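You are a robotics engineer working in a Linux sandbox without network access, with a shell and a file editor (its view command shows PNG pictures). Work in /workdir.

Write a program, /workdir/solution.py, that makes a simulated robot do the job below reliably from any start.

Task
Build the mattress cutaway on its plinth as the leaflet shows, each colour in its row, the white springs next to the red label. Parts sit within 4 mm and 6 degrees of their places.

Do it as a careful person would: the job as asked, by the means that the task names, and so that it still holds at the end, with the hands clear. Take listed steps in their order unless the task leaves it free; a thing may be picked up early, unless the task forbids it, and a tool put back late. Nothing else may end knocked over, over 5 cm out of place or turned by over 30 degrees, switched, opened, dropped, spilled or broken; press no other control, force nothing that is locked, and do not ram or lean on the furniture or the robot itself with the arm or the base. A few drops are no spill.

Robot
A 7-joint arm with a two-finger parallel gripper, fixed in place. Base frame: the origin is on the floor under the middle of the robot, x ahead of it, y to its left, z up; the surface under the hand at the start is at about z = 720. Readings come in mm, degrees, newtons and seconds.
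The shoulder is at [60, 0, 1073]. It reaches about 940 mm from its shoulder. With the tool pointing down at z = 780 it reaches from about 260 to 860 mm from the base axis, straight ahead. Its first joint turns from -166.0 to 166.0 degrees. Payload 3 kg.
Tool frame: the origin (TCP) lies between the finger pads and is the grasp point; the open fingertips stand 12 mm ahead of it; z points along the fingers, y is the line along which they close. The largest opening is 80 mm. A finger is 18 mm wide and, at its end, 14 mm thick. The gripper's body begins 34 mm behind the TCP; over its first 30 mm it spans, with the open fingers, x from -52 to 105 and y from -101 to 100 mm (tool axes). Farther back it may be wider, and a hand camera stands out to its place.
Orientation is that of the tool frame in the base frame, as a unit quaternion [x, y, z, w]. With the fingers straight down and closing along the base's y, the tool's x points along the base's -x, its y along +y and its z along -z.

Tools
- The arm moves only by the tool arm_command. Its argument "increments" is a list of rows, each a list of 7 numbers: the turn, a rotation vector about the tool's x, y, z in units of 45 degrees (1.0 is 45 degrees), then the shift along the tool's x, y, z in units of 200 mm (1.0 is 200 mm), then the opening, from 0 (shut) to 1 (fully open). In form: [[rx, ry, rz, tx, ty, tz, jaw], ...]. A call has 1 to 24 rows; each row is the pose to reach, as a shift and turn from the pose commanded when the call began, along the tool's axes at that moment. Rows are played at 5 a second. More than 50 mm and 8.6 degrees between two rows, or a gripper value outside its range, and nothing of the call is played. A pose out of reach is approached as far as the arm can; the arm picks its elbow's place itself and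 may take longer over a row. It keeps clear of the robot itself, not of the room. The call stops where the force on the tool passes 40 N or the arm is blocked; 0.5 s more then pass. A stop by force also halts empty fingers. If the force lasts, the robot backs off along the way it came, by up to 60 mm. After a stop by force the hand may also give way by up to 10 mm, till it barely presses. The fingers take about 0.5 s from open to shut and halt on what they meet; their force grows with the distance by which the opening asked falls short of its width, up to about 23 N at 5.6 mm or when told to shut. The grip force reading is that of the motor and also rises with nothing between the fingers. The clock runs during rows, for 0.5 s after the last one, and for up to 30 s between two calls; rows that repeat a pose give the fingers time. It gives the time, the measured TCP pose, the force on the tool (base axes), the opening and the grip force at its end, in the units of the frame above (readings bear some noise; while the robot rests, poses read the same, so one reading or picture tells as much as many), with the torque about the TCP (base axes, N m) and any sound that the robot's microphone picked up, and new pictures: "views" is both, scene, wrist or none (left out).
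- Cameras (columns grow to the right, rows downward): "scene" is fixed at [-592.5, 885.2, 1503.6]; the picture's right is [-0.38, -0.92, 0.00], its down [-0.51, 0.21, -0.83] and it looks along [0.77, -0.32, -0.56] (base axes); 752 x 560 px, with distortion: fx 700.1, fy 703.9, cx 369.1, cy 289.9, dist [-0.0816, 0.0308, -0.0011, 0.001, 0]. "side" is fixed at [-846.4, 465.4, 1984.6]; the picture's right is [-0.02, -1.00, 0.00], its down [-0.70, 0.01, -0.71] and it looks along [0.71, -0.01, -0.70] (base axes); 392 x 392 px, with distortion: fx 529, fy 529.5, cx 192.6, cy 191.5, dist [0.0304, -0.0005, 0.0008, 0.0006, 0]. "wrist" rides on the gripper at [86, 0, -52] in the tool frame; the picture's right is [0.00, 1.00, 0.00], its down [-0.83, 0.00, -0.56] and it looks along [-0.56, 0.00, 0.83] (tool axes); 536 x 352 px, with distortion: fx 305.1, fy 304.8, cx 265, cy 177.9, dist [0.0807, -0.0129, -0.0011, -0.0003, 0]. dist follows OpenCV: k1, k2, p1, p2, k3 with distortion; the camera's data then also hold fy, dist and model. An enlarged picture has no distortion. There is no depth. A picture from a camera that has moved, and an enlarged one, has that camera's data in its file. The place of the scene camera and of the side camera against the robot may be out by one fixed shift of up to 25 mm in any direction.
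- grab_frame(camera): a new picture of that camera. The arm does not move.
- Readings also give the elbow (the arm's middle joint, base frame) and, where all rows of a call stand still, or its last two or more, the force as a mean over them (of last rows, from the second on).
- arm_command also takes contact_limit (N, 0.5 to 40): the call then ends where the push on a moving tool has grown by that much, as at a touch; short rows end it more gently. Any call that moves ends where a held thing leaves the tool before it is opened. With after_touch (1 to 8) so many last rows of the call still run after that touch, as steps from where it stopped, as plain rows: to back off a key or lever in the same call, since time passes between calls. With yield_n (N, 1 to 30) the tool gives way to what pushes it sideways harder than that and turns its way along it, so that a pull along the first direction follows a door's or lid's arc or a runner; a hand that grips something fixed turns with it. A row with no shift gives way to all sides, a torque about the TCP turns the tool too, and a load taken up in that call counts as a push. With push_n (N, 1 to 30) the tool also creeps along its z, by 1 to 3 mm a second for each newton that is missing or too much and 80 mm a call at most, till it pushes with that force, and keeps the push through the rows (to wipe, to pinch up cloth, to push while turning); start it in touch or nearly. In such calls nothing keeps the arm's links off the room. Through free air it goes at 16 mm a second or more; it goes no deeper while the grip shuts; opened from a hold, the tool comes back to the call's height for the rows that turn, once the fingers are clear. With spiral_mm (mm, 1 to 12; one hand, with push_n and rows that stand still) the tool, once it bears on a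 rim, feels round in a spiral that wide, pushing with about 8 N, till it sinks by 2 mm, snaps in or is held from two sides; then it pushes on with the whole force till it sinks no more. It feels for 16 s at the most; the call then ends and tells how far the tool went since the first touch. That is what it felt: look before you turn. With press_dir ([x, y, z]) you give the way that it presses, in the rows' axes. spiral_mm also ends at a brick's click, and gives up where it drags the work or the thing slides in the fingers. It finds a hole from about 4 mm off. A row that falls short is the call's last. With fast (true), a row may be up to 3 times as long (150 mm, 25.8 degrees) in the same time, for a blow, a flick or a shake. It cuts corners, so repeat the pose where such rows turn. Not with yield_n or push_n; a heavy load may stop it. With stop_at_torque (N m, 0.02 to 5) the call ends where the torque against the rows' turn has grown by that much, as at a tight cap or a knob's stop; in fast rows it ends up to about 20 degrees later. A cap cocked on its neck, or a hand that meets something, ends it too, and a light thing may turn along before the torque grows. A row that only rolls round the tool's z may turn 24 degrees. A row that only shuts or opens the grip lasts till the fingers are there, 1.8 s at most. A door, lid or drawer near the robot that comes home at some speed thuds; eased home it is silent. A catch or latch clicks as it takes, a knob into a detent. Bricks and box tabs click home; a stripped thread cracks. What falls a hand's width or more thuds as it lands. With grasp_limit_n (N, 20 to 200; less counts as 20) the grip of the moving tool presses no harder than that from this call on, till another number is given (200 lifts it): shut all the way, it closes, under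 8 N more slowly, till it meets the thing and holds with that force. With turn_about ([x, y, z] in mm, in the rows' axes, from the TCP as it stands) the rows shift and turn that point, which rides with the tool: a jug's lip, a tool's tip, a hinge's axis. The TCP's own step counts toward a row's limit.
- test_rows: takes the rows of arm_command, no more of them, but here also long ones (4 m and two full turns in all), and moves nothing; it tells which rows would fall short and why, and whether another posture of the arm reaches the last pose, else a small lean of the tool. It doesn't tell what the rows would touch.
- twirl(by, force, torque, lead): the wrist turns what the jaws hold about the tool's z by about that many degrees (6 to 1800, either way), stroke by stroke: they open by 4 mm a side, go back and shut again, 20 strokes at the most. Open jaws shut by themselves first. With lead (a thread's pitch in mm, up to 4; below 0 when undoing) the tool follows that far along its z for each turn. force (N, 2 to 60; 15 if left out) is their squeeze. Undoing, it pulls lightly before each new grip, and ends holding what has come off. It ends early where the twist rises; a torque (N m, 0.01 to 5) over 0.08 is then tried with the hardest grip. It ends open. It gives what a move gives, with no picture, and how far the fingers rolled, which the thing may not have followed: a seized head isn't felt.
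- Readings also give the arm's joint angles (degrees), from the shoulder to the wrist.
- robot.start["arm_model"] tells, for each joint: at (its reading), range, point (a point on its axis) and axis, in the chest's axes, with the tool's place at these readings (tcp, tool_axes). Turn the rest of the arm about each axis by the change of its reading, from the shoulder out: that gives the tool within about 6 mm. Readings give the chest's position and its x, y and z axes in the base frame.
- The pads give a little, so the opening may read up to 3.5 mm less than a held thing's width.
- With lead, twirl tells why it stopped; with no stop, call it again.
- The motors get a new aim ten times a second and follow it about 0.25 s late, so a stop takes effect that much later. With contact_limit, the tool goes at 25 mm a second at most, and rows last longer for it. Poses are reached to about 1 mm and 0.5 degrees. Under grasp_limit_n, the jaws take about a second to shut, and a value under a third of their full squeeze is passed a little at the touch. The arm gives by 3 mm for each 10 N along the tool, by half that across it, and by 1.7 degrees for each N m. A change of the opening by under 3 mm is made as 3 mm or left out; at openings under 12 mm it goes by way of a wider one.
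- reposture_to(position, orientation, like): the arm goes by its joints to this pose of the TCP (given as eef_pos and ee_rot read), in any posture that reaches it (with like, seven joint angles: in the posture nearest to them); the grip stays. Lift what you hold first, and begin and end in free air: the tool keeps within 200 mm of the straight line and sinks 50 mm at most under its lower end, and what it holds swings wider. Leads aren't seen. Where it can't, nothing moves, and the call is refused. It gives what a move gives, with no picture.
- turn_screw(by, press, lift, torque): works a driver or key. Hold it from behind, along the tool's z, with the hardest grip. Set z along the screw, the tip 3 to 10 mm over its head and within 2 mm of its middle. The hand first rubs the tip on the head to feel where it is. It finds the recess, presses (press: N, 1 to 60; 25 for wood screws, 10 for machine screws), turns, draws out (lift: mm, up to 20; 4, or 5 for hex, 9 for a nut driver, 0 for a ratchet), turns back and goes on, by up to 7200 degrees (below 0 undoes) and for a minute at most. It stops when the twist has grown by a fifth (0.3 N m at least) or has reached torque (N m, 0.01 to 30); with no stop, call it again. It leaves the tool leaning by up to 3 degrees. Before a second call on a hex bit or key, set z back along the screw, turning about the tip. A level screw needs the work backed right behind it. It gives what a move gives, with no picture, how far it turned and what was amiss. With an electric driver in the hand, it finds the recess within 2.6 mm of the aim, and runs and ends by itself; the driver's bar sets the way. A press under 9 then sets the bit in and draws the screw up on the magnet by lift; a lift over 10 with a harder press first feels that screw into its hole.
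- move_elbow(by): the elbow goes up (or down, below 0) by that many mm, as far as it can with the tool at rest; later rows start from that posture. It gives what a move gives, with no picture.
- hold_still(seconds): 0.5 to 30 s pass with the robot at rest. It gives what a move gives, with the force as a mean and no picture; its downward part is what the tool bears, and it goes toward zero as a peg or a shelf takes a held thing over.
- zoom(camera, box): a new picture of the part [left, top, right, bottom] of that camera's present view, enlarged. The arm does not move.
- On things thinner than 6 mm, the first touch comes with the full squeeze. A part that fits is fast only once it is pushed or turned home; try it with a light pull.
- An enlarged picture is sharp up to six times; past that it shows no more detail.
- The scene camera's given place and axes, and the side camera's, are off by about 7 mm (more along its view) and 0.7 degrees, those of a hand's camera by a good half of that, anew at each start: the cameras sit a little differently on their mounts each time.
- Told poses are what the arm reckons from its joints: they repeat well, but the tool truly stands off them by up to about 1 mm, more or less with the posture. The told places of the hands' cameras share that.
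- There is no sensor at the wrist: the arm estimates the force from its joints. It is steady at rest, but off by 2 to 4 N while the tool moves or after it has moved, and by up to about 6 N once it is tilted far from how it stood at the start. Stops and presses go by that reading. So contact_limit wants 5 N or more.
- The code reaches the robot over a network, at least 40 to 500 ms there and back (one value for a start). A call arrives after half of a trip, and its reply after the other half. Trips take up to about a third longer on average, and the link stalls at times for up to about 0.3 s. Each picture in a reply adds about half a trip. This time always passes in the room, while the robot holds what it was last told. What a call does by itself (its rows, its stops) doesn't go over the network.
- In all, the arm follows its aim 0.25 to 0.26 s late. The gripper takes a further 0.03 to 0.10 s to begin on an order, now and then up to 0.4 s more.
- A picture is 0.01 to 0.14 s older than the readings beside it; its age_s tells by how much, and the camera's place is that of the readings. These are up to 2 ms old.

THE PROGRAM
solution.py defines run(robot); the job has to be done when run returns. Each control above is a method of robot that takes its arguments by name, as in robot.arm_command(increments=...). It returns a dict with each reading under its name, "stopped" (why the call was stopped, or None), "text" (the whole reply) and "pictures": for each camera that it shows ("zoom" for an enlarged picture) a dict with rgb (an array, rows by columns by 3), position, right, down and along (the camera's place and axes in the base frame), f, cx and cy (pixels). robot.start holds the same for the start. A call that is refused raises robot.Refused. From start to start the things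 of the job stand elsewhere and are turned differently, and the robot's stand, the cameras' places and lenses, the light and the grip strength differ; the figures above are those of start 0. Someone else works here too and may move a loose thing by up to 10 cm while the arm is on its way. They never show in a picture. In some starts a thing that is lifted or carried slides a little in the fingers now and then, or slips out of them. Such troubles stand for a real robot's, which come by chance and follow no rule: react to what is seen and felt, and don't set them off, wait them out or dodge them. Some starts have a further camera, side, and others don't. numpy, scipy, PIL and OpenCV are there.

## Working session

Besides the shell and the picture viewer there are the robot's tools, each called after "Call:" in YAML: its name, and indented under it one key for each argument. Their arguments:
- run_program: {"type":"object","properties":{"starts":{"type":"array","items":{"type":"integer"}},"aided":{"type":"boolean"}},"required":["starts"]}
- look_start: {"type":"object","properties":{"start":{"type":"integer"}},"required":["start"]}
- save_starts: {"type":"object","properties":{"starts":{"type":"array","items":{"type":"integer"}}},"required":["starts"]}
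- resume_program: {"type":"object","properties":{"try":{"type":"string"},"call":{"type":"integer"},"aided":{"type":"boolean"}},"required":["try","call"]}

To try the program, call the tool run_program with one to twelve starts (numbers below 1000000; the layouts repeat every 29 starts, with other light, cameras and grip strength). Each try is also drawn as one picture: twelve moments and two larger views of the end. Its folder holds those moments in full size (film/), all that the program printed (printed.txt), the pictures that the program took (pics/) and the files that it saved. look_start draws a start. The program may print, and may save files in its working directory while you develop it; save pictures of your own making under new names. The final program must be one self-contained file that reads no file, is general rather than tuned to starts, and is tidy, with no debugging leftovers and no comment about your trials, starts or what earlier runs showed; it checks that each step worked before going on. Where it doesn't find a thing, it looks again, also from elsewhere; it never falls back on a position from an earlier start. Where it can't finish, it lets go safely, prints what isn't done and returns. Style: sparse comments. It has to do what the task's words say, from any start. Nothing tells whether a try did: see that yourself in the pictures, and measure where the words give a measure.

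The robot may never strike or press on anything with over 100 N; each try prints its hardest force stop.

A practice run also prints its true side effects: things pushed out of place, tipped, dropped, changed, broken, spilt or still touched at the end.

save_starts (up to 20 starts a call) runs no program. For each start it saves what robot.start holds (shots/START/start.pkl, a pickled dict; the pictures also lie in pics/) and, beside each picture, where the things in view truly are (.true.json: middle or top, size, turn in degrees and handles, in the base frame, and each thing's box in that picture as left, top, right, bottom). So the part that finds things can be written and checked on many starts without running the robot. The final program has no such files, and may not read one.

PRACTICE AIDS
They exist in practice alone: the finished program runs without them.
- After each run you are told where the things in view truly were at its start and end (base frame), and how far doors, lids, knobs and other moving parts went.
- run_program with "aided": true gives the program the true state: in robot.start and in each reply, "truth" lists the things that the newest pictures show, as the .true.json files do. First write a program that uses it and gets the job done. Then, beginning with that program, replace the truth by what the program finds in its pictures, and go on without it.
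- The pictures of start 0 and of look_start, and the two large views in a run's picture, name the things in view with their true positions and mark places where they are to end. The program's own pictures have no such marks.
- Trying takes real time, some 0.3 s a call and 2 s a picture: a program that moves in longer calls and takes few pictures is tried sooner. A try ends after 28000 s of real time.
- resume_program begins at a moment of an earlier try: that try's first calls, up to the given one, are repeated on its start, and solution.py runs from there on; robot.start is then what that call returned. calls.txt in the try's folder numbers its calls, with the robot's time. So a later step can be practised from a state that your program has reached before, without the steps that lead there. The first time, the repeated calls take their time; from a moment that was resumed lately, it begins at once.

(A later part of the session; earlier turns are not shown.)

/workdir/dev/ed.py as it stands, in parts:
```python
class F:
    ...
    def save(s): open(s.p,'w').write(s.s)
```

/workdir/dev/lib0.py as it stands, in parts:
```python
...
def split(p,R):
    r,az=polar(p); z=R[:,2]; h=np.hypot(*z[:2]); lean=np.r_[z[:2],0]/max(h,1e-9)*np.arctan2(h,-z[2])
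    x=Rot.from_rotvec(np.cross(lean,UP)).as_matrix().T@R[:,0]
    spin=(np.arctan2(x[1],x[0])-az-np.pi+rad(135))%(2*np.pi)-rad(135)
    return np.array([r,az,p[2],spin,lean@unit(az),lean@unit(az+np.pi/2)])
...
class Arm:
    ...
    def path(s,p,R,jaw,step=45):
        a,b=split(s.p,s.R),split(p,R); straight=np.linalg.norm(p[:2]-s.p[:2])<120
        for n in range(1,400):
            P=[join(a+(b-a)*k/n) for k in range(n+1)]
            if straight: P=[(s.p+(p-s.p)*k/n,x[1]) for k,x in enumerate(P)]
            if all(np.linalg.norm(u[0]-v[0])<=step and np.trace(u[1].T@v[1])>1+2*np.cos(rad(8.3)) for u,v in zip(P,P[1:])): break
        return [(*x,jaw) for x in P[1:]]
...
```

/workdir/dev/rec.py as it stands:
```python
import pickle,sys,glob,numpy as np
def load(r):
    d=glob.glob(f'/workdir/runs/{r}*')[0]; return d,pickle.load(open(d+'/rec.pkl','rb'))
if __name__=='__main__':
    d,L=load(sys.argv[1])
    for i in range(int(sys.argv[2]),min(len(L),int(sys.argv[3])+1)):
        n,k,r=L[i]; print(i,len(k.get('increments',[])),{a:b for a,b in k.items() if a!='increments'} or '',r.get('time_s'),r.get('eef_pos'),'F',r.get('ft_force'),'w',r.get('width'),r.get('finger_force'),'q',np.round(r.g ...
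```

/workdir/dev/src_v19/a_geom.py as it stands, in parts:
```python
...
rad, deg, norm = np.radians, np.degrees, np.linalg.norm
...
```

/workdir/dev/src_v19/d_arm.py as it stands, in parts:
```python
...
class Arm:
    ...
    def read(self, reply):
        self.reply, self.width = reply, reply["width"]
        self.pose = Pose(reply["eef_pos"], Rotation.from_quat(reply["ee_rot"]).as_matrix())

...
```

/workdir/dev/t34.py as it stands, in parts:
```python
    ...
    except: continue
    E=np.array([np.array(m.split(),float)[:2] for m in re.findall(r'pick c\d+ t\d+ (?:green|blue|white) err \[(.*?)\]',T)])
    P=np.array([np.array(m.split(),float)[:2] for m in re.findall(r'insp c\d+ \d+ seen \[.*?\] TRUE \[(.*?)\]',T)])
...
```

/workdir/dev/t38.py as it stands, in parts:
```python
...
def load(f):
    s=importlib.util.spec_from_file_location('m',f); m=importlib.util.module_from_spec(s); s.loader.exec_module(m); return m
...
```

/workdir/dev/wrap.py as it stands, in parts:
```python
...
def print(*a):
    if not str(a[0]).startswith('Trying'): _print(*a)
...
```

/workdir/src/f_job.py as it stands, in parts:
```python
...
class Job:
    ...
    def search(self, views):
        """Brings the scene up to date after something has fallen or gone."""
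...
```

Call:
run_program:
  starts: [281,282,283,284,285,286,287,288,289,290,291,292]

```text
start 281: the program ran to its end; ended at 872 s after 365 calls; force stops 0; side effects: none; picture: runs/033_start281/film.png
truly, at the start (base frame, mm): sample plinth middle [495.0, 361.0, 736.0], turned -45.0 degrees; pocket spring middle [305.0, 519.0, 762.0], turned -34.0 degrees; pocket spring middle [104.0, 548.0, 762.0], turned 29.0 degrees; pocket spring middle [400.0, 554.0, 762.0], turned -121.0 degrees; pocket spring middle [240.0, 435.0, 762.0], turned -71.0 degrees; pocket spring middle [284.0, 692.0, 762.0], turned 137.0 degrees; pocket spring middle [353.0, 461.0, 762.0], turned -118.0 degrees; pocket spring middle [339.0, 609.0, 762.0], turned -102.0 degrees; pocket spring middle [232.0, 556.0, 762.0], turned 65.0 degrees; pocket spring middle [172.0, 642.0, 762.0], turned -57.0 degrees; foam edge rail middle [731.0, -13.0, 762.0], turned -58.0 degrees; foam edge rail middle [908.0, 102.0, 762.0], turned 50.0 degrees; foam strip middle [638.0, 127.0, 731.0], turned -43.0 degrees; foam strip middle [700.0, 184.0, 731.0], turned -45.0 degrees; foam strip middle [414.0, 207.0, 731.0], turned -38.0 degrees; quilted top panel middle [771.0, 267.0, 738.0], turned -49.0 degrees
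truly, at the end (base frame, mm): sample plinth middle [495.0, 360.0, 736.0], turned -45.0 degrees; pocket spring middle [419.0, 361.0, 784.0], turned -51.0 degrees; pocket spring middle [496.0, 283.0, 784.0], turned -110.0 degrees; pocket spring middle [457.0, 323.0, 784.0], turned -111.0 degrees; pocket spring middle [457.0, 399.0, 784.0], turned -83.0 degrees; pocket spring middle [534.0, 322.0, 784.0], turned -180.0 degrees; pocket spring middle [495.0, 361.0, 784.0], turned -140.0 degrees; pocket spring middle [571.0, 361.0, 784.0], turned -96.0 degrees; pocket spring middle [496.0, 437.0, 784.0], turned 72.0 degrees; pocket spring middle [533.0, 399.0, 784.0], turned -75.0 degrees; foam edge rail middle [427.0, 428.0, 784.0], turned -45.0 degrees; foam edge rail middle [563.0, 293.0, 784.0], turned -45.0 degrees; foam strip middle [457.0, 323.0, 838.0], turned -45.0 degrees; foam strip middle [495.0, 360.0, 838.0], turned -45.0 degrees; foam strip middle [534.0, 398.0, 838.0], turned -45.0 degrees; quilted top panel middle [514.0, 379.0, 867.0], turned -45.0 degrees
Trying again: the fingers met something on the way down.
The cutaway is built.

start 282: the program ran to its end; ended at 888 s after 368 calls; force stops 0; side effects: none; picture: runs/033_start282/film.png
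truly, at the start (base frame, mm): sample plinth middle [373.0, 411.0, 736.0], turned -81.0 degrees; pocket spring middle [170.0, 681.0, 762.0], turned -46.0 degrees; pocket spring middle [15.0, 606.0, 762.0], turned -133.0 degrees; pocket spring middle [309.0, 650.0, 762.0], turned 59.0 degrees; pocket spring middle [128.0, 476.0, 762.0], turned 134.0 degrees; pocket spring middle [157.0, 766.0, 762.0], turned 144.0 degrees; pocket spring middle [205.0, 604.0, 762.0], turned -56.0 degrees; pocket spring middle [259.0, 779.0, 762.0], turned 64.0 degrees; pocket spring middle [114.0, 570.0, 762.0], turned 56.0 degrees; pocket spring middle [80.0, 655.0, 762.0], turned -61.0 degrees; foam edge rail middle [639.0, -19.0, 762.0], turned 122.0 degrees; foam edge rail middle [777.0, 253.0, 762.0], turned 116.0 degrees; foam strip middle [533.0, 167.0, 731.0], turned -45.0 degrees; foam strip middle [625.0, 202.0, 731.0], turned -54.0 degrees; foam strip middle [498.0, 88.0, 731.0], turned -40.0 degrees; quilted top panel middle [732.0, 391.0, 738.0], turned -138.0 degrees
truly, at the end (base frame, mm): sample plinth middle [373.0, 411.0, 736.0], turned -81.0 degrees; pocket spring middle [312.0, 456.0, 784.0], turned -116.0 degrees; pocket spring middle [327.0, 349.0, 784.0], turned -138.0 degrees; pocket spring middle [319.0, 403.0, 784.0], turned 110.0 degrees; pocket spring middle [365.0, 463.0, 784.0], turned 79.0 degrees; pocket spring middle [373.0, 411.0, 784.0], turned 79.0 degrees; pocket spring middle [381.0, 359.0, 784.0], turned -43.0 degrees; pocket spring middle [427.0, 420.0, 784.0], turned 142.0 degrees; pocket spring middle [434.0, 366.0, 784.0], turned 39.0 degrees; pocket spring middle [419.0, 474.0, 784.0], turned -122.0 degrees; foam edge rail middle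 [358.0, 505.0, 784.0], turned -81.0 degrees; foam edge rail middle [388.0, 316.0, 784.0], turned 99.0 degrees; foam strip middle [320.0, 402.0, 838.0], turned -81.0 degrees; foam strip middle [373.0, 411.0, 838.0], turned -81.0 degrees; foam strip middle [427.0, 419.0, 838.0], turned -81.0 degrees; quilted top panel middle [400.0, 415.0, 867.0], turned 99.0 degrees
Trying again: stopped in row 16: the held thing left the tool; the commanded pose is now the measured one.
Trying again: the fingers met something on the way down.
The cutaway is built.

start 283: the program ran to its end; ended at 760 s after 313 calls; force stops 0; side effects: none; picture: runs/033_start283/film.png
truly, at the start (base frame, mm): sample plinth middle [479.0, 412.0, 736.0], turned -49.0 degrees; pocket spring middle [219.0, 531.0, 762.0], turned -17.0 degrees; pocket spring middle [82.0, 625.0, 762.0], turned -42.0 degrees; pocket spring middle [345.0, 593.0, 762.0], turned 138.0 degrees; pocket spring middle [244.0, 447.0, 762.0], turned 129.0 degrees; pocket spring middle [230.0, 714.0, 762.0], turned -73.0 degrees; pocket spring middle [311.0, 509.0, 762.0], turned 16.0 degrees; pocket spring middle [317.0, 679.0, 762.0], turned 12.0 degrees; pocket spring middle [250.0, 615.0, 762.0], turned 20.0 degrees; pocket spring middle [114.0, 557.0, 762.0], turned 137.0 degrees; foam edge rail middle [695.0, 27.0, 762.0], turned -34.0 degrees; foam edge rail middle [852.0, 123.0, 762.0], turned -23.0 degrees; foam strip middle [615.0, 167.0, 731.0], turned -47.0 degrees; foam strip middle [662.0, 235.0, 731.0], turned -40.0 degrees; foam strip middle [499.0, 153.0, 731.0], turned -42.0 degrees; quilted top panel middle [830.0, 360.0, 738.0], turned -163.0 degrees
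truly, at the end (base frame, mm): sample plinth middle [479.0, 412.0, 736.0], turned -49.0 degrees; pocket spring middle [473.0, 337.0, 784.0], turned 31.0 degrees; pocket spring middle [437.0, 378.0, 784.0], turned -80.0 degrees; pocket spring middle [403.0, 419.0, 784.0], turned 123.0 degrees; pocket spring middle [515.0, 372.0, 784.0], turned 0.0 degrees; pocket spring middle [443.0, 454.0, 784.0], turned -91.0 degrees; pocket spring middle [478.0, 413.0, 784.0], turned -1.0 degrees; pocket spring middle [519.0, 449.0, 784.0], turned 27.0 degrees; pocket spring middle [484.0, 489.0, 784.0], turned 20.0 degrees; pocket spring middle [554.0, 407.0, 784.0], turned 122.0 degrees; foam edge rail middle [416.0, 485.0, 784.0], turned -49.0 degrees; foam edge rail middle [541.0, 339.0, 784.0], turned -49.0 degrees; foam strip middle [438.0, 377.0, 838.0], turned -49.0 degrees; foam strip middle [478.0, 412.0, 838.0], turned -49.0 degrees; foam strip middle [519.0, 448.0, 838.0], turned -49.0 degrees; quilted top panel middle [499.0, 430.0, 867.0], turned -49.0 degrees
The cutaway is built.

start 284: the program ran to its end; ended at 770 s after 295 calls; force stops 0; side effects: none; picture: runs/033_start284/film.png
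truly, at the start (base frame, mm): sample plinth middle [406.0, 374.0, 736.0], turned -37.0 degrees; pocket spring middle [131.0, 539.0, 762.0], turned -43.0 degrees; pocket spring middle [18.0, 565.0, 762.0], turned -29.0 degrees; pocket spring middle [311.0, 561.0, 762.0], turned 56.0 degrees; pocket spring middle [161.0, 391.0, 762.0], turned -102.0 degrees; pocket spring middle [300.0, 726.0, 762.0], turned 122.0 degrees; pocket spring middle [215.0, 451.0, 762.0], turned 109.0 degrees; pocket spring middle [264.0, 647.0, 762.0], turned 21.0 degrees; pocket spring middle [103.0, 464.0, 762.0], turned 105.0 degrees; pocket spring middle [207.0, 714.0, 762.0], turned 40.0 degrees; foam edge rail middle [681.0, 19.0, 762.0], turned -52.0 degrees; foam edge rail middle [871.0, 123.0, 762.0], turned 125.0 degrees; foam strip middle [557.0, 136.0, 731.0], turned -49.0 degrees; foam strip middle [623.0, 187.0, 731.0], turned -46.0 degrees; foam strip middle [511.0, 65.0, 731.0], turned -45.0 degrees; quilted top panel middle [778.0, 254.0, 738.0], turned 99.0 degrees
truly, at the end (base frame, mm): sample plinth middle [406.0, 374.0, 736.0], turned -37.0 degrees; pocket spring middle [416.0, 298.0, 784.0], turned 11.0 degrees; pocket spring middle [331.0, 363.0, 784.0], turned -65.0 degrees; pocket spring middle [373.0, 330.0, 784.0], turned 160.0 degrees; pocket spring middle [364.0, 404.0, 784.0], turned -112.0 degrees; pocket spring middle [448.0, 341.0, 784.0], turned -25.0 degrees; pocket spring middle [406.0, 374.0, 784.0], turned 105.0 degrees; pocket spring middle [481.0, 385.0, 784.0], turned 23.0 degrees; pocket spring middle [437.0, 417.0, 784.0], turned 103.0 degrees; pocket spring middle [393.0, 449.0, 784.0], turned 50.0 degrees; foam edge rail middle [329.0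, 432.0, 784.0], turned -37.0 degrees; foam edge rail middle [483.0, 317.0, 784.0], turned 143.0 degrees; foam strip middle [373.0, 330.0, 838.0], turned -37.0 degrees; foam strip middle [406.0, 374.0, 838.0], turned -37.0 degrees; foam strip middle [438.0, 417.0, 838.0], turned -37.0 degrees; quilted top panel middle [422.0, 395.0, 867.0], turned 143.0 degrees
The cutaway is built.

start 285: the program ran to its end; ended at 864 s after 372 calls; force stops 0; side effects: none; picture: runs/033_start285/film.png
truly, at the start (base frame, mm): sample plinth middle [503.0, 454.0, 736.0], turned -49.0 degrees; pocket spring middle [228.0, 605.0, 762.0], turned -25.0 degrees; pocket spring middle [134.0, 599.0, 762.0], turned -49.0 degrees; pocket spring middle [403.0, 629.0, 762.0], turned -28.0 degrees; pocket spring middle [364.0, 361.0, 762.0], turned 132.0 degrees; pocket spring middle [265.0, 782.0, 762.0], turned 2.0 degrees; pocket spring middle [331.0, 578.0, 762.0], turned 159.0 degrees; pocket spring middle [333.0, 728.0, 762.0], turned 49.0 degrees; pocket spring middle [263.0, 486.0, 762.0], turned 73.0 degrees; pocket spring middle [215.0, 702.0, 762.0], turned 126.0 degrees; foam edge rail middle [820.0, 86.0, 762.0], turned 80.0 degrees; foam edge rail middle [913.0, 225.0, 762.0], turned -149.0 degrees; foam strip middle [631.0, 221.0, 731.0], turned -44.0 degrees; foam strip middle [690.0, 272.0, 731.0], turned -41.0 degrees; foam strip middle [488.0, 225.0, 731.0], turned 136.0 degrees; quilted top panel middle [826.0, 380.0, 738.0], turned 47.0 degrees
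truly, at the end (base frame, mm): sample plinth middle [503.0, 454.0, 736.0], turned -49.0 degrees; pocket spring middle [426.0, 460.0, 784.0], turned -56.0 degrees; pocket spring middle [498.0, 377.0, 784.0], turned -8.0 degrees; pocket spring middle [462.0, 418.0, 784.0], turned -39.0 degrees; pocket spring middle [468.0, 495.0, 784.0], turned 136.0 degrees; pocket spring middle [503.0, 453.0, 784.0], turned 96.0 degrees; pocket spring middle [537.0, 413.0, 784.0], turned -140.0 degrees; pocket spring middle [544.0, 489.0, 784.0], turned 74.0 degrees; pocket spring middle [580.0, 449.0, 784.0], turned 67.0 degrees; pocket spring middle [509.0, 531.0, 784.0], turned 127.0 degrees; foam edge rail middle [440.0, 526.0, 784.0], turned 131.0 degrees; foam edge rail middle [566.0, 381.0, 784.0], turned 131.0 degrees; foam strip middle [463.0, 418.0, 838.0], turned -49.0 degrees; foam strip middle [503.0, 453.0, 838.0], turned -49.0 degrees; foam strip middle [544.0, 489.0, 838.0], turned 131.0 degrees; quilted top panel middle [522.0, 472.0, 867.0], turned 131.0 degrees
Trying again: stopped in row 1: the held thing left the tool; the commanded pose is now the measured one.
Trying again: the fingers did not close on the panel part.
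The cutaway is built.

start 286: the program ran to its end; ended at 799 s after 322 calls; force stops 0; side effects: none; picture: runs/033_start286/film.png
truly, at the start (base frame, mm): sample plinth middle [448.0, 348.0, 736.0], turned -125.0 degrees; pocket spring middle [238.0, 568.0, 762.0], turned -52.0 degrees; pocket spring middle [99.0, 572.0, 762.0], turned 56.0 degrees; pocket spring middle [398.0, 533.0, 762.0], turned 159.0 degrees; pocket spring middle [242.0, 397.0, 762.0], turned -118.0 degrees; pocket spring middle [299.0, 733.0, 762.0], turned 10.0 degrees; pocket spring middle [293.0, 511.0, 762.0], turned -163.0 degrees; pocket spring middle [340.0, 610.0, 762.0], turned 49.0 degrees; pocket spring middle [163.0, 529.0, 762.0], turned -46.0 degrees; pocket spring middle [195.0, 637.0, 762.0], turned 109.0 degrees; foam edge rail middle [723.0, -26.0, 762.0], turned -39.0 degrees; foam edge rail middle [939.0, 141.0, 762.0], turned -160.0 degrees; foam strip middle [646.0, 131.0, 731.0], turned -41.0 degrees; foam strip middle [697.0, 190.0, 731.0], turned -45.0 degrees; foam strip middle [550.0, 87.0, 731.0], turned 124.0 degrees; quilted top panel middle [774.0, 267.0, 738.0], turned -45.0 degrees
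truly, at the end (base frame, mm): sample plinth middle [448.0, 348.0, 736.0], turned -125.0 degrees; pocket spring middle [436.0, 424.0, 784.0], turned -154.0 degrees; pocket spring middle [372.0, 335.0, 784.0], turned 23.0 degrees; pocket spring middle [404.0, 379.0, 784.0], turned 174.0 degrees; pocket spring middle [481.0, 395.0, 784.0], turned 157.0 degrees; pocket spring middle [449.0, 348.0, 784.0], turned -103.0 degrees; pocket spring middle [416.0, 304.0, 784.0], turned 174.0 degrees; pocket spring middle [461.0, 273.0, 784.0], turned -9.0 degrees; pocket spring middle [492.0, 317.0, 784.0], turned -37.0 degrees; pocket spring middle [524.0, 362.0, 784.0], turned 63.0 degrees; foam edge rail middle [504.0, 427.0, 784.0], turned 55.0 degrees; foam edge rail middle [393.0, 270.0, 784.0], turned -125.0 degrees; foam strip middle [404.0, 379.0, 838.0], turned -125.0 degrees; foam strip middle [448.0, 349.0, 838.0], turned -125.0 degrees; foam strip middle [493.0, 317.0, 838.0], turned 55.0 degrees; quilted top panel middle [471.0, 333.0, 867.0], turned -125.0 degrees
Trying again: the green part is no longer where it was.
Trying again: stopped in row 6: the held thing left the tool; the commanded pose is now the measured one.
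The cutaway is built.

start 287: the program ran to its end; ended at 834 s after 309 calls; force stops 0; side effects: none; picture: runs/033_start287/film.png
truly, at the start (base frame, mm): sample plinth middle [475.0, 391.0, 736.0], turned -23.0 degrees; pocket spring middle [268.0, 594.0, 762.0], turned -39.0 degrees; pocket spring middle [122.0, 582.0, 762.0], turned 18.0 degrees; pocket spring middle [520.0, 607.0, 762.0], turned -161.0 degrees; pocket spring middle [303.0, 508.0, 762.0], turned 152.0 degrees; pocket spring middle [319.0, 743.0, 762.0], turned 51.0 degrees; pocket spring middle [364.0, 629.0, 762.0], turned -134.0 degrees; pocket spring middle [399.0, 697.0, 762.0], turned -90.0 degrees; pocket spring middle [195.0, 538.0, 762.0], turned 49.0 degrees; pocket spring middle [232.0, 674.0, 762.0], turned -130.0 degrees; foam edge rail middle [780.0, 76.0, 762.0], turned 136.0 degrees; foam edge rail middle [927.0, 197.0, 762.0], turned 140.0 degrees; foam strip middle [675.0, 167.0, 731.0], turned -45.0 degrees; foam strip middle [720.0, 236.0, 731.0], turned -49.0 degrees; foam strip middle [604.0, 116.0, 731.0], turned -51.0 degrees; quilted top panel middle [810.0, 302.0, 738.0], turned -45.0 degrees
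truly, at the end (base frame, mm): sample plinth middle [475.0, 391.0, 736.0], turned -23.0 degrees; pocket spring middle [502.0, 321.0, 784.0], turned -152.0 degrees; pocket spring middle [402.0, 364.0, 784.0], turned 3.0 degrees; pocket spring middle [452.0, 343.0, 784.0], turned -129.0 degrees; pocket spring middle [528.0, 371.0, 784.0], turned 49.0 degrees; pocket spring middle [475.0, 393.0, 784.0], turned -39.0 degrees; pocket spring middle [424.0, 413.0, 784.0], turned -119.0 degrees; pocket spring middle [496.0, 441.0, 784.0], turned -67.0 degrees; pocket spring middle [447.0, 463.0, 784.0], turned 75.0 degrees; pocket spring middle [546.0, 420.0, 784.0], turned -118.0 degrees; foam edge rail middle [387.0, 430.0, 784.0], turned 156.0 degrees; foam edge rail middle [563.0, 354.0, 784.0], turned 157.0 degrees; foam strip middle [454.0, 342.0, 838.0], turned -24.0 degrees; foam strip middle [475.0, 392.0, 838.0], turned -23.0 degrees; foam strip middle [496.0, 442.0, 838.0], turned -24.0 degrees; quilted top panel middle [486.0, 417.0, 867.0], turned -24.0 degrees
The cutaway is built.

start 288: the program ran to its end; ended at 816 s after 328 calls; force stops 0; side effects: none; picture: runs/033_start288/film.png
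truly, at the start (base frame, mm): sample plinth middle [438.0, 324.0, 736.0], turned 46.0 degrees; pocket spring middle [158.0, 556.0, 762.0], turned -45.0 degrees; pocket spring middle [21.0, 521.0, 762.0], turned 5.0 degrees; pocket spring middle [379.0, 594.0, 762.0], turned -32.0 degrees; pocket spring middle [332.0, 446.0, 762.0], turned 50.0 degrees; pocket spring middle [257.0, 758.0, 762.0], turned 11.0 degrees; pocket spring middle [225.0, 354.0, 762.0], turned 9.0 degrees; pocket spring middle [273.0, 653.0, 762.0], turned 4.0 degrees; pocket spring middle [169.0, 424.0, 762.0], turned 77.0 degrees; pocket spring middle [94.0, 597.0, 762.0], turned -175.0 degrees; foam edge rail middle [668.0, -53.0, 762.0], turned -80.0 degrees; foam edge rail middle [890.0, 154.0, 762.0], turned -84.0 degrees; foam strip middle [563.0, 130.0, 731.0], turned -54.0 degrees; foam strip middle [671.0, 196.0, 731.0], turned -50.0 degrees; foam strip middle [502.0, 61.0, 731.0], turned -44.0 degrees; quilted top panel middle [791.0, 344.0, 738.0], turned 29.0 degrees
truly, at the end (base frame, mm): sample plinth middle [438.0, 324.0, 736.0], turned 46.0 degrees; pocket spring middle [440.0, 247.0, 784.0], turned -168.0 degrees; pocket spring middle [515.0, 326.0, 784.0], turned -53.0 degrees; pocket spring middle [476.0, 287.0, 784.0], turned -26.0 degrees; pocket spring middle [477.0, 362.0, 784.0], turned 28.0 degrees; pocket spring middle [439.0, 324.0, 784.0], turned -57.0 degrees; pocket spring middle [402.0, 285.0, 784.0], turned -94.0 degrees; pocket spring middle [400.0, 362.0, 784.0], turned -47.0 degrees; pocket spring middle [438.0, 400.0, 784.0], turned 10.0 degrees; pocket spring middle [362.0, 323.0, 784.0], turned 120.0 degrees; foam edge rail middle [371.0,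 255.0, 784.0], turned 46.0 degrees; foam edge rail middle [506.0, 392.0, 784.0], turned 46.0 degrees; foam strip middle [478.0, 286.0, 838.0], turned -134.0 degrees; foam strip middle [439.0, 323.0, 838.0], turned -134.0 degrees; foam strip middle [400.0, 361.0, 838.0], turned -134.0 degrees; quilted top panel middle [420.0, 342.0, 867.0], turned 46.0 degrees
Trying again: the fingers did not close on the green part.
The cutaway is built.

start 289: the program ran to its end; ended at 717 s after 300 calls; force stops 0; side effects: none; picture: runs/033_start289/film.png
truly, at the start (base frame, mm): sample plinth middle [431.0, 363.0, 736.0], turned -42.0 degrees; pocket spring middle [169.0, 600.0, 762.0], turned -51.0 degrees; pocket spring middle [8.0, 535.0, 762.0], turned -2.0 degrees; pocket spring middle [363.0, 563.0, 762.0], turned -67.0 degrees; pocket spring middle [201.0, 449.0, 762.0], turned 93.0 degrees; pocket spring middle [200.0, 701.0, 762.0], turned 125.0 degrees; pocket spring middle [286.0, 496.0, 762.0], turned -47.0 degrees; pocket spring middle [311.0, 617.0, 762.0], turned -122.0 degrees; pocket spring middle [111.0, 516.0, 762.0], turned 38.0 degrees; pocket spring middle [58.0, 644.0, 762.0], turned -14.0 degrees; foam edge rail middle [692.0, 33.0, 762.0], turned -57.0 degrees; foam edge rail middle [828.0, 201.0, 762.0], turned 170.0 degrees; foam strip middle [563.0, 124.0, 731.0], turned -43.0 degrees; foam strip middle [621.0, 192.0, 731.0], turned -45.0 degrees; foam strip middle [449.0, 115.0, 731.0], turned -48.0 degrees; quilted top panel middle [746.0, 330.0, 738.0], turned -129.0 degrees
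truly, at the end (base frame, mm): sample plinth middle [431.0, 363.0, 736.0], turned -42.0 degrees; pocket spring middle [436.0, 288.0, 784.0], turned -173.0 degrees; pocket spring middle [355.0, 359.0, 784.0], turned -45.0 degrees; pocket spring middle [396.0, 323.0, 784.0], turned -142.0 degrees; pocket spring middle [392.0, 400.0, 784.0], turned 75.0 degrees; pocket spring middle [473.0, 327.0, 784.0], turned -14.0 degrees; pocket spring middle [432.0, 364.0, 784.0], turned -64.0 degrees; pocket spring middle [467.0, 404.0, 784.0], turned -122.0 degrees; pocket spring middle [507.0, 368.0, 784.0], turned 25.0 degrees; pocket spring middle [426.0, 440.0, 784.0], turned -18.0 degrees; foam edge rail middle [359.0, 427.0, 784.0], turned -42.0 degrees; foam edge rail middle [502.0, 300.0, 784.0], turned 138.0 degrees; foam strip middle [395.0, 323.0, 838.0], turned -42.0 degrees; foam strip middle [432.0, 364.0, 838.0], turned -42.0 degrees; foam strip middle [467.0, 404.0, 838.0], turned -42.0 degrees; quilted top panel middle [450.0, 384.0, 867.0], turned -42.0 degrees
Trying again: the green part is no longer where it was.
The cutaway is built.

start 290: the program ran to its end; ended at 827 s after 311 calls; force stops 0; side effects: none; picture: runs/033_start290/film.png
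truly, at the start (base frame, mm): sample plinth middle [372.0, 390.0, 736.0], turned -52.0 degrees; pocket spring middle [184.0, 614.0, 762.0], turned -48.0 degrees; pocket spring middle [20.0, 621.0, 762.0], turned 41.0 degrees; pocket spring middle [429.0, 597.0, 762.0], turned -147.0 degrees; pocket spring middle [191.0, 520.0, 762.0], turned 44.0 degrees; pocket spring middle [318.0, 824.0, 762.0], turned -76.0 degrees; pocket spring middle [327.0, 608.0, 762.0], turned 83.0 degrees; pocket spring middle [337.0, 712.0, 762.0], turned -26.0 degrees; pocket spring middle [107.0, 578.0, 762.0], turned 52.0 degrees; pocket spring middle [125.0, 695.0, 762.0], turned -89.0 degrees; foam edge rail middle [668.0, 70.0, 762.0], turned -33.0 degrees; foam edge rail middle [815.0, 193.0, 762.0], turned -43.0 degrees; foam strip middle [581.0, 211.0, 731.0], turned -40.0 degrees; foam strip middle [630.0, 282.0, 731.0], turned -44.0 degrees; foam strip middle [512.0, 144.0, 731.0], turned -48.0 degrees; quilted top panel middle [786.0, 406.0, 738.0], turned -38.0 degrees
truly, at the end (base frame, mm): sample plinth middle [372.0, 390.0, 736.0], turned -52.0 degrees; pocket spring middle [296.0, 400.0, 784.0], turned -83.0 degrees; pocket spring middle [363.0, 314.0, 784.0], turned 73.0 degrees; pocket spring middle [328.0, 357.0, 784.0], turned -79.0 degrees; pocket spring middle [405.0, 347.0, 784.0], turned -94.0 degrees; pocket spring middle [372.0, 391.0, 784.0], turned -71.0 degrees; pocket spring middle [339.0, 434.0, 784.0], turned 48.0 degrees; pocket spring middle [414.0, 424.0, 784.0], turned -23.0 degrees; pocket spring middle [381.0, 466.0, 784.0], turned 38.0 degrees; pocket spring middle [448.0, 381.0, 784.0], turned -99.0 degrees; foam edge rail middle [313.0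, 466.0, 784.0], turned -52.0 degrees; foam edge rail middle [431.0, 314.0, 784.0], turned -52.0 degrees; foam strip middle [328.0, 356.0, 838.0], turned -52.0 degrees; foam strip middle [372.0, 390.0, 838.0], turned -52.0 degrees; foam strip middle [415.0, 423.0, 838.0], turned -52.0 degrees; quilted top panel middle [393.0, 407.0, 867.0], turned -52.0 degrees
Trying again: the blue part is no longer where it was.
The cutaway is built.

start 291: the program ran to its end; ended at 770 s after 325 calls; force stops 0; side effects: none; picture: runs/033_start291/film.png
truly, at the start (base frame, mm): sample plinth middle [425.0, 448.0, 736.0], turned 140.0 degrees; pocket spring middle [159.0, 641.0, 762.0], turned 161.0 degrees; pocket spring middle [42.0, 611.0, 762.0], turned 17.0 degrees; pocket spring middle [307.0, 627.0, 762.0], turned 111.0 degrees; pocket spring middle [202.0, 416.0, 762.0], turned -157.0 degrees; pocket spring middle [187.0, 804.0, 762.0], turned -157.0 degrees; pocket spring middle [234.0, 528.0, 762.0], turned -87.0 degrees; pocket spring middle [236.0, 684.0, 762.0], turned -1.0 degrees; pocket spring middle [115.0, 532.0, 762.0], turned -58.0 degrees; pocket spring middle [92.0, 692.0, 762.0], turned 120.0 degrees; foam edge rail middle [749.0, 89.0, 762.0], turned -97.0 degrees; foam edge rail middle [916.0, 237.0, 762.0], turned -180.0 degrees; foam strip middle [543.0, 163.0, 731.0], turned -31.0 degrees; foam strip middle [630.0, 259.0, 731.0], turned -44.0 degrees; foam strip middle [346.0, 298.0, 731.0], turned 139.0 degrees; quilted top panel middle [760.0, 383.0, 738.0], turned -7.0 degrees
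truly, at the end (base frame, mm): sample plinth middle [425.0, 448.0, 736.0], turned 140.0 degrees; pocket spring middle [501.0, 456.0, 784.0], turned 139.0 degrees; pocket spring middle [416.0, 524.0, 784.0], turned 64.0 degrees; pocket spring middle [459.0, 490.0, 784.0], turned 123.0 degrees; pocket spring middle [382.0, 485.0, 784.0], turned -126.0 degrees; pocket spring middle [425.0, 449.0, 784.0], turned -161.0 degrees; pocket spring middle [466.0, 416.0, 784.0], turned -90.0 degrees; pocket spring middle [431.0, 373.0, 784.0], turned 8.0 degrees; pocket spring middle [348.0, 442.0, 784.0], turned -70.0 degrees; pocket spring middle [390.0, 408.0, 784.0], turned 94.0 degrees; foam edge rail middle [499.0, 388.0, 784.0], turned -40.0 degrees; foam edge rail middle [351.0, 510.0, 784.0], turned 140.0 degrees; foam strip middle [459.0, 491.0, 838.0], turned -40.0 degrees; foam strip middle [426.0, 449.0, 838.0], turned -40.0 degrees; foam strip middle [391.0, 408.0, 838.0], turned 140.0 degrees; quilted top panel middle [408.0, 428.0, 867.0], turned 140.0 degrees
The cutaway is built.

start 292: the program ran to its end; ended at 903 s after 388 calls; force stops 0; side effects: none; picture: runs/033_start292/film.png
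truly, at the start (base frame, mm): sample plinth middle [382.0, 255.0, 736.0], turned 140.0 degrees; pocket spring middle [128.0, 518.0, 762.0], turned -128.0 degrees; pocket spring middle [19.0, 519.0, 762.0], turned 164.0 degrees; pocket spring middle [399.0, 472.0, 762.0], turned -102.0 degrees; pocket spring middle [212.0, 335.0, 762.0], turned -126.0 degrees; pocket spring middle [261.0, 707.0, 762.0], turned 28.0 degrees; pocket spring middle [237.0, 420.0, 762.0], turned -69.0 degrees; pocket spring middle [325.0, 567.0, 762.0], turned -111.0 degrees; pocket spring middle [71.0, 444.0, 762.0], turned 99.0 degrees; pocket spring middle [207.0, 591.0, 762.0], turned -33.0 degrees; foam edge rail middle [658.0, -79.0, 762.0], turned -44.0 degrees; foam edge rail middle [731.0, 304.0, 762.0], turned 132.0 degrees; foam strip middle [582.0, 74.0, 731.0], turned -45.0 degrees; foam strip middle [635.0, 120.0, 731.0], turned -44.0 degrees; foam strip middle [519.0, -9.0, 731.0], turned -52.0 degrees; quilted top panel middle [793.0, 202.0, 738.0], turned -151.0 degrees
truly, at the end (base frame, mm): sample plinth middle [382.0, 255.0, 736.0], turned 140.0 degrees; pocket spring middle [419.0, 296.0, 784.0], turned 102.0 degrees; pocket spring middle [377.0, 331.0, 784.0], turned 31.0 degrees; pocket spring middle [459.0, 262.0, 784.0], turned -102.0 degrees; pocket spring middle [382.0, 255.0, 784.0], turned -65.0 degrees; pocket spring middle [423.0, 220.0, 784.0], turned 5.0 degrees; pocket spring middle [340.0, 290.0, 784.0], turned -3.0 degrees; pocket spring middle [347.0, 215.0, 784.0], turned -114.0 degrees; pocket spring middle [306.0, 249.0, 784.0], turned 88.0 degrees; pocket spring middle [389.0, 180.0, 784.0], turned -23.0 degrees; foam edge rail middle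 [456.0, 194.0, 784.0], turned -40.0 degrees; foam edge rail middle [310.0, 318.0, 784.0], turned 140.0 degrees; foam strip middle [418.0, 297.0, 838.0], turned -40.0 degrees; foam strip middle [383.0, 256.0, 838.0], turned -40.0 degrees; foam strip middle [348.0, 214.0, 838.0], turned -40.0 degrees; quilted top panel middle [365.0, 234.0, 867.0], turned -40.0 degrees
Trying again: stopped in row 9: the held thing left the tool; the commanded pose is now the measured one.
Trying again: stopped in row 15: the held thing left the tool; the commanded pose is now the measured one.
The cutaway is built.
```

```bash
cd /workdir/dev; cat > meas.py <<'E'
import sys,numpy as np
# line: start px py pyaw | 9 springs xy (white, blue, green) | rails xy yaw x2 | pink cream teal xy yaw | panel xy yaw
for l in sys.stdin:
    v=[float(x) for x in l.replace('|',' ').split()]
    if not v: continue
    s,px,py,a=v[:4]; S=np.array(v[4:22]).reshape(9,2); B=np.array(v[22:]).reshape(6,3)
    def loc(p,a): c,n=np.cos(np.radians(a)),np.sin(np.radians(a)); d=p-[px,py]; return np.c_[d@[c,n],d@[-n,c]]
    if loc(S[:3],a)[:,1].mean()>0: a+=180
    q=loc(S,a); want=np.c_[np.round(q[:,0]/54)*54,np.repeat([-54,0,54],3)]; assert len({tuple(w) for w in want})==9
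    e=np.linalg.norm(q-want,axis=1); b=loc(B[:,:2],a)
    f=np.linalg.norm(b-np.c_[[96*np.sign(b[0,0]),-96*np.sign(b[0,0]),0,0,0,0],[0,0,-54,0,54,27]],axis=1); t=np.abs((B[:,2]-a+90)%180-90)
    print(int(s),'springs %.1f rails %.1f strips %.1f panel %.1f turn %d'%(e.max(),f[:2].max(),f[2:5].max(),f[5],t.max()),'OK' if max(e.max(),f.max())<4 and t.max()<6 else 'FAIL')
E
python3 meas.py <<'E'
281 495 360 -45 419 361 496 283 457 323 457 399 534 322 495 361 571 361 496 437 533 399 427 428 -45 563 293 -45 457 323 -45 495 360 -45 534 398 -45 514 379 -45
282 373 411 -81 312 456 327 349 319 403 365 463 373 411 381 359 427 420 434 366 419 474 358 505 -81 388 316 99 320 402 -81 373 411 -81 427 419 -81 400 415 99
283 479 412 -49 473 337 437 378 403 419 515 372 443 454 478 413 519 449 484 489 554 407 416 485 -49 541 339 -49 438 377 -49 478 412 -49 519 448 -49 499 430 -49
284 406 374 -37 416 298 331 363 373 330 364 404 448 341 406 374 481 385 437 417 393 449 329 432 -37 483 317 143 373 330 -37 406 374 -37 438 417 -37 422 395 143
285 503 454 -49 426 460 498 377 462 418 468 495 503 453 537 413 544 489 580 449 509 531 440 526 131 566 381 131 463 418 -49 503 453 -49 544 489 131 522 472 131
286 448 348 -125 436 424 372 335 404 379 481 395 449 348 416 304 461 273 492 317 524 362 504 427 55 393 270 -125 404 379 -125 448 349 -125 493 317 55 471 333 -125
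287 475 391 -23 502 321 402 364 452 343 528 371 475 393 424 413 496 441 447 463 546 420 387 430 156 563 354 157 454 342 -24 475 392 -23 496 442 -24 486 417 -24
288 438 324 46 440 247 515 326 476 287 477 362 439 324 402 285 400 362 438 400 362 323 371 255 46 506 392 46 478 286 -134 439 323 -134 400 361 -134 420 342 46
289 431 363 -42 436 288 355 359 396 323 392 400 473 327 432 364 467 404 507 368 426 440 359 427 -42 502 300 138 395 323 -42 432 364 -42 467 404 -42 450 384 -42
290 372 390 -52 296 400 363 314 328 357 405 347 372 391 339 434 414 424 381 466 448 381 313 466 -52 431 314 -52 328 356 -52 372 390 -52 415 423 -52 393 407 -52
291 425 448 140 501 456 416 524 459 490 382 485 425 449 466 416 431 373 348 442 390 408 499 388 -40 351 510 140 459 491 -40 426 449 -40 391 408 140 408 428 140
292 382 255 140 419 296 377 331 459 262 382 255 423 220 340 290 347 215 306 249 389 180 456 194 -40 310 318 140 418 297 -40 383 256 -40 348 214 -40 365 234 -40
E
cat > ends.py <<'E'
import sys,glob
from PIL import Image, ImageDraw
import numpy as np, cv2
ds=sorted(glob.glob(f'/workdir/runs/{sys.argv[1]}_*')); S=Image.new('RGB',(4*360,3*236))
for i,d in enumerate(ds):
    fs=sorted(glob.glob(d+'/pics/*_wrist.png'))[-4:]
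    def red(f):
        a=cv2.cvtColor(cv2.imread(f),cv2.COLOR_BGR2LAB).astype(int); return ((a[...,1]>158)&(a[...,2]>143)).sum()
    im=Image.open(max(fs,key=red)).resize((360,236)); ImageDraw.Draw(im).text((4,4),d[-3:],fill='yellow'); S.paste(im,(i%4*360,i//4*236))
S.save('/workdir/dev/sheet.png')
E
python3 ends.py 033
```

```text
281 springs 1.2 rails 0.9 strips 1.2 panel 0.1 turn 0 OK
282 springs 1.6 rails 0.8 strips 0.8 panel 0.4 turn 0 OK
283 springs 1.9 rails 1.1 strips 1.0 panel 0.5 turn 0 OK
284 springs 2.7 rails 0.8 strips 1.0 panel 0.6 turn 0 OK
285 springs 1.4 rails 0.5 strips 1.0 panel 1.4 turn 0 OK
286 springs 3.4 rails 1.0 strips 1.0 panel 1.0 turn 0 OK
287 springs 3.5 rails 1.5 strips 1.3 panel 1.2 turn 1 OK
288 springs 1.7 rails 1.7 strips 1.4 panel 1.6 turn 0 OK
289 springs 1.9 rails 1.3 strips 1.4 panel 1.3 turn 0 OK
290 springs 1.5 rails 0.4 strips 1.6 panel 0.5 turn 0 OK
291 springs 2.8 rails 1.8 strips 1.8 panel 0.8 turn 0 OK
292 springs 2.3 rails 2.0 strips 1.4 panel 0.5 turn 0 OK
```

View /workdir/dev/sheet.png

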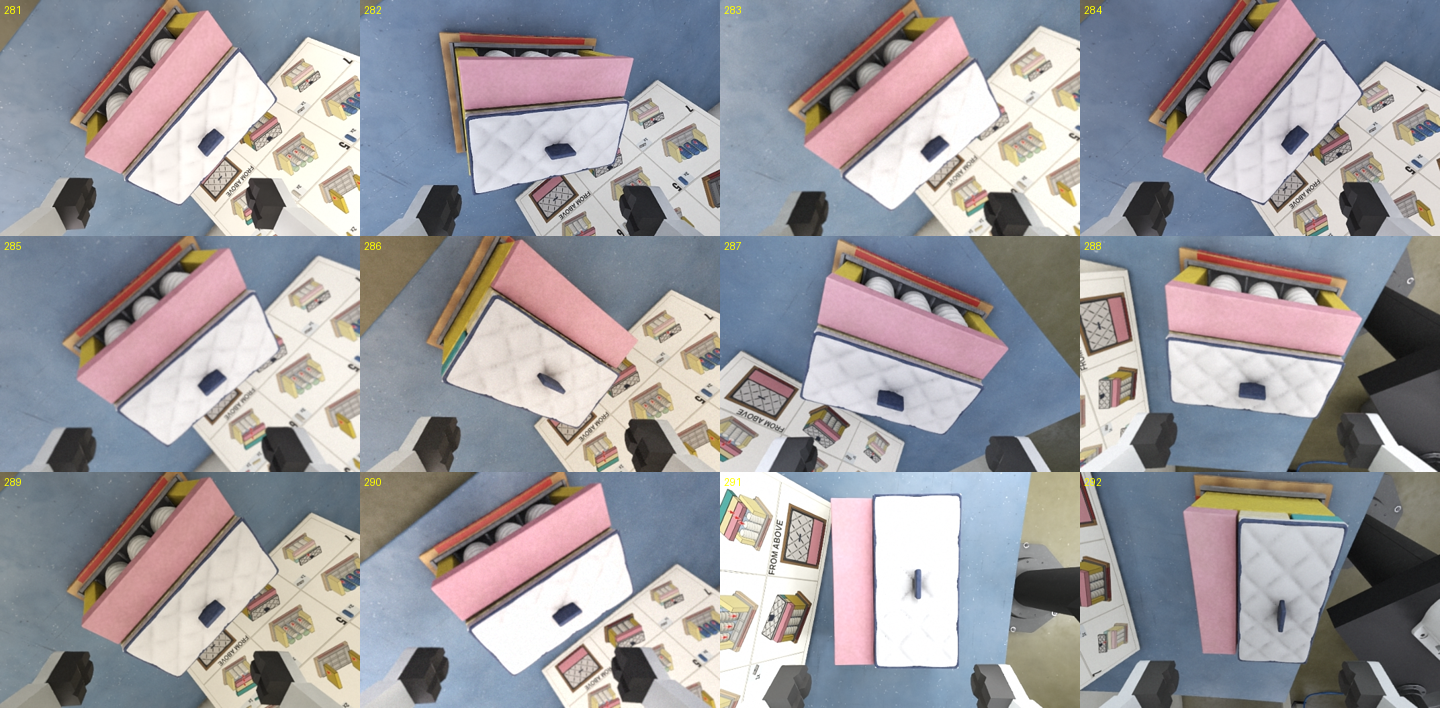

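```bash
cd /workdir/dev; cat > lab.py <<'E'
import sys,glob,cv2,numpy as np
ims=[]
for r in sys.argv[1:]:
    fs=sorted(glob.glob(f'/workdir/runs/{r}/pics/*_wrist.png'))
    def score(f):
        a=cv2.cvtColor(cv2.imread(f),cv2.COLOR_BGR2LAB).astype(int); return ((a[...,1]>158)&(a[...,2]>143)).sum()
    f=max(fs[-38:-18],key=score); ims.append(cv2.resize(cv2.imread(f),(360,236)))
cv2.imwrite('/workdir/dev/a.png',np.hstack(ims))
E
python3 lab.py 033_start286 033_start291 033_start292
cat > t44.py <<'E'
from rp import *
# every move by someone else in the recorded runs: how far, and the calls between which it fell
for d in sorted(glob.glob('/workdir/runs/0[123]*/dev.txt')):
    L=open(d).read().split('\n')
    for i,l in enumerate(L):
        if 'TROUBLE' in l and re.search('did not close|met something|no longer',l):
            near=[x for x in L[max(i-3,0):i+4] if 'FOLLOW' in x]
            g=[np.array(re.search(r'\[(.*?)\]',x).group(1).split(),float) for x in near]
            print(d.split('/')[3],re.sub(r'.*c\d+ the ','',l)[:42],[round(norm(g[k+1]-g[k])) for k in range(len(g)-1)][:1])
E
python3 t44.py | awk '{$1="";print}' | sed 's/green\|blue\|white/spring/;s/teal\|pink\|cream/strip/' | sort | awk -F'[' '{k=$1; v[k]=v[k]" "$2} END{for(k in v) print k, v[k]}' | tr -d ']'
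```

```text
 fingers did not close on the panel part   88
 rail part is no longer where it was   1 694
 fingers did not close on the rail part   
 strip part is no longer where it was   15 15 17 17 17 17 1 1 2 3 69 
 spring part is no longer where it was   0 1 52 58 59 62 72 73 73 74 75 85 86 92 93 94 95 96 98 
 fingers met something on the way down   0 0 69 79                       
 fingers did not close on the spring part   106 211 62 62 63 64 73 75 76 83 90 91 93 
 fingers did not close on the strip part   85                                            
```

View /workdir/dev/a.png

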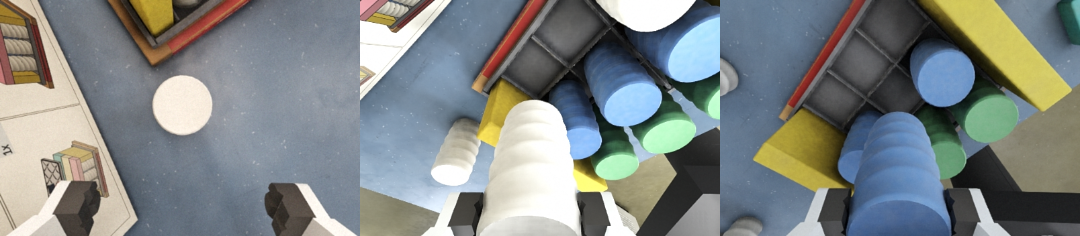

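```bash
cd /workdir/dev; cat > ev.py <<'E'
import sys,glob,json,os,numpy as np,cv2
rows=[]
for r in sys.argv[1:]:
    fs=sorted(glob.glob(f'/workdir/runs/{r}/pics/*_wrist.json')); J=[json.load(open(f)) for f in fs]
    P=[np.array(j['position'])+300*np.array(j['along']) for j in J]
    for i in range(16,len(P)-2):
        if max(np.linalg.norm(P[i]-P[i+k]) for k in(1,2))<8 and P[i][2]<775:
            print(r,os.path.basename(fs[i])[:3],P[i].round()); rows.append(np.hstack([cv2.resize(cv2.imread(fs[i+k][:-4]+'png'),(320,210)) for k in(-1,0,1,2)]))
cv2.imwrite('/workdir/dev/a.png',np.vstack(rows))
E
python3 ev.py 033_start281 033_start282
```

```text
Traceback (most recent call last):
  File "/workdir/dev/ev.py", line 9, in <module>
    cv2.imwrite('/workdir/dev/a.png',np.vstack(rows))
                                     ~~~~~~~~~^^^^^^
ValueError: need at least one array to concatenate
```

View /workdir/dev/a.png

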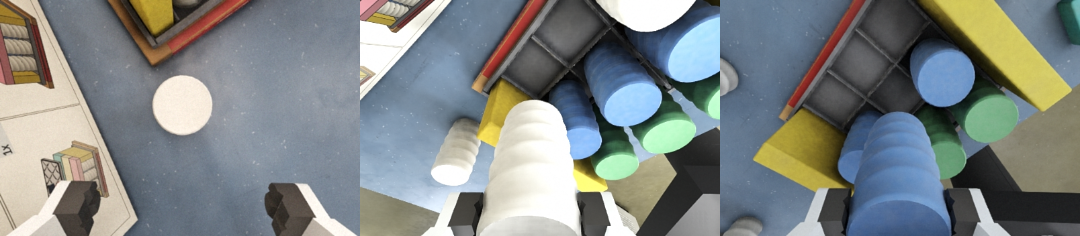

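```bash
cd /workdir/dev; cat > ev.py <<'E'
import sys,glob,json,os,numpy as np,cv2
rows=[]
for r in sys.argv[1:]:
    fs=sorted(glob.glob(f'/workdir/runs/{r}/pics/*_wrist.json')); J=[json.load(open(f)) for f in fs]
    for i in range(16,len(J)-2):
        A=[np.eye(3)-np.outer(j['along'],j['along']) for j in J[i:i+3]]; b=[a@j['position'] for a,j in zip(A,J[i:])]
        p=np.linalg.lstsq(np.vstack(A),np.concatenate(b),rcond=None)[0]
        if np.abs(np.vstack(A)@p-np.concatenate(b)).max()<6 and p[2]<772 and all(np.linalg.norm(p-j['position'])>280 for j in J[i:i+3]):
            print(r,os.path.basename(fs[i])[:3],p.round()); rows.append(np.hstack([cv2.resize(cv2.imread(fs[i+k][:-4]+'png'),(320,210)) for k in(-1,0,1,2)]))
cv2.imwrite('/workdir/dev/a.png',np.vstack(rows))
E
python3 ev.py 033_start281 033_start282
```

```text
Traceback (most recent call last):
  File "/workdir/dev/ev.py", line 10, in <module>
    cv2.imwrite('/workdir/dev/a.png',np.vstack(rows))
                                     ~~~~~~~~~^^^^^^
ValueError: need at least one array to concatenate
```

View /workdir/dev/a.png

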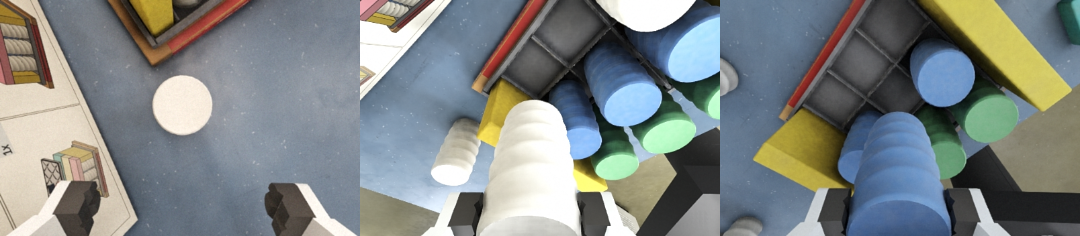

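```bash
cd /workdir/dev; sed -i "s/A=\[np.eye(3)-np.outer(j\['along'\],j\['along'\]) for j in J\[i:i+3\]\]/D=[np.array(j['along'])*.9986-np.array(j['down'])*.052 for j in J[i:i+3]]; A=[np.eye(3)-np.outer(d,d) for d in D]/" ev.py; rm a.png; python3 ev.py 033_start281 033_start282
```

```text
033_start281 312 [256. 528. 733.]
033_start282 098 [215. 537. 762.]
033_start282 362 [533. 165. 733.]
```

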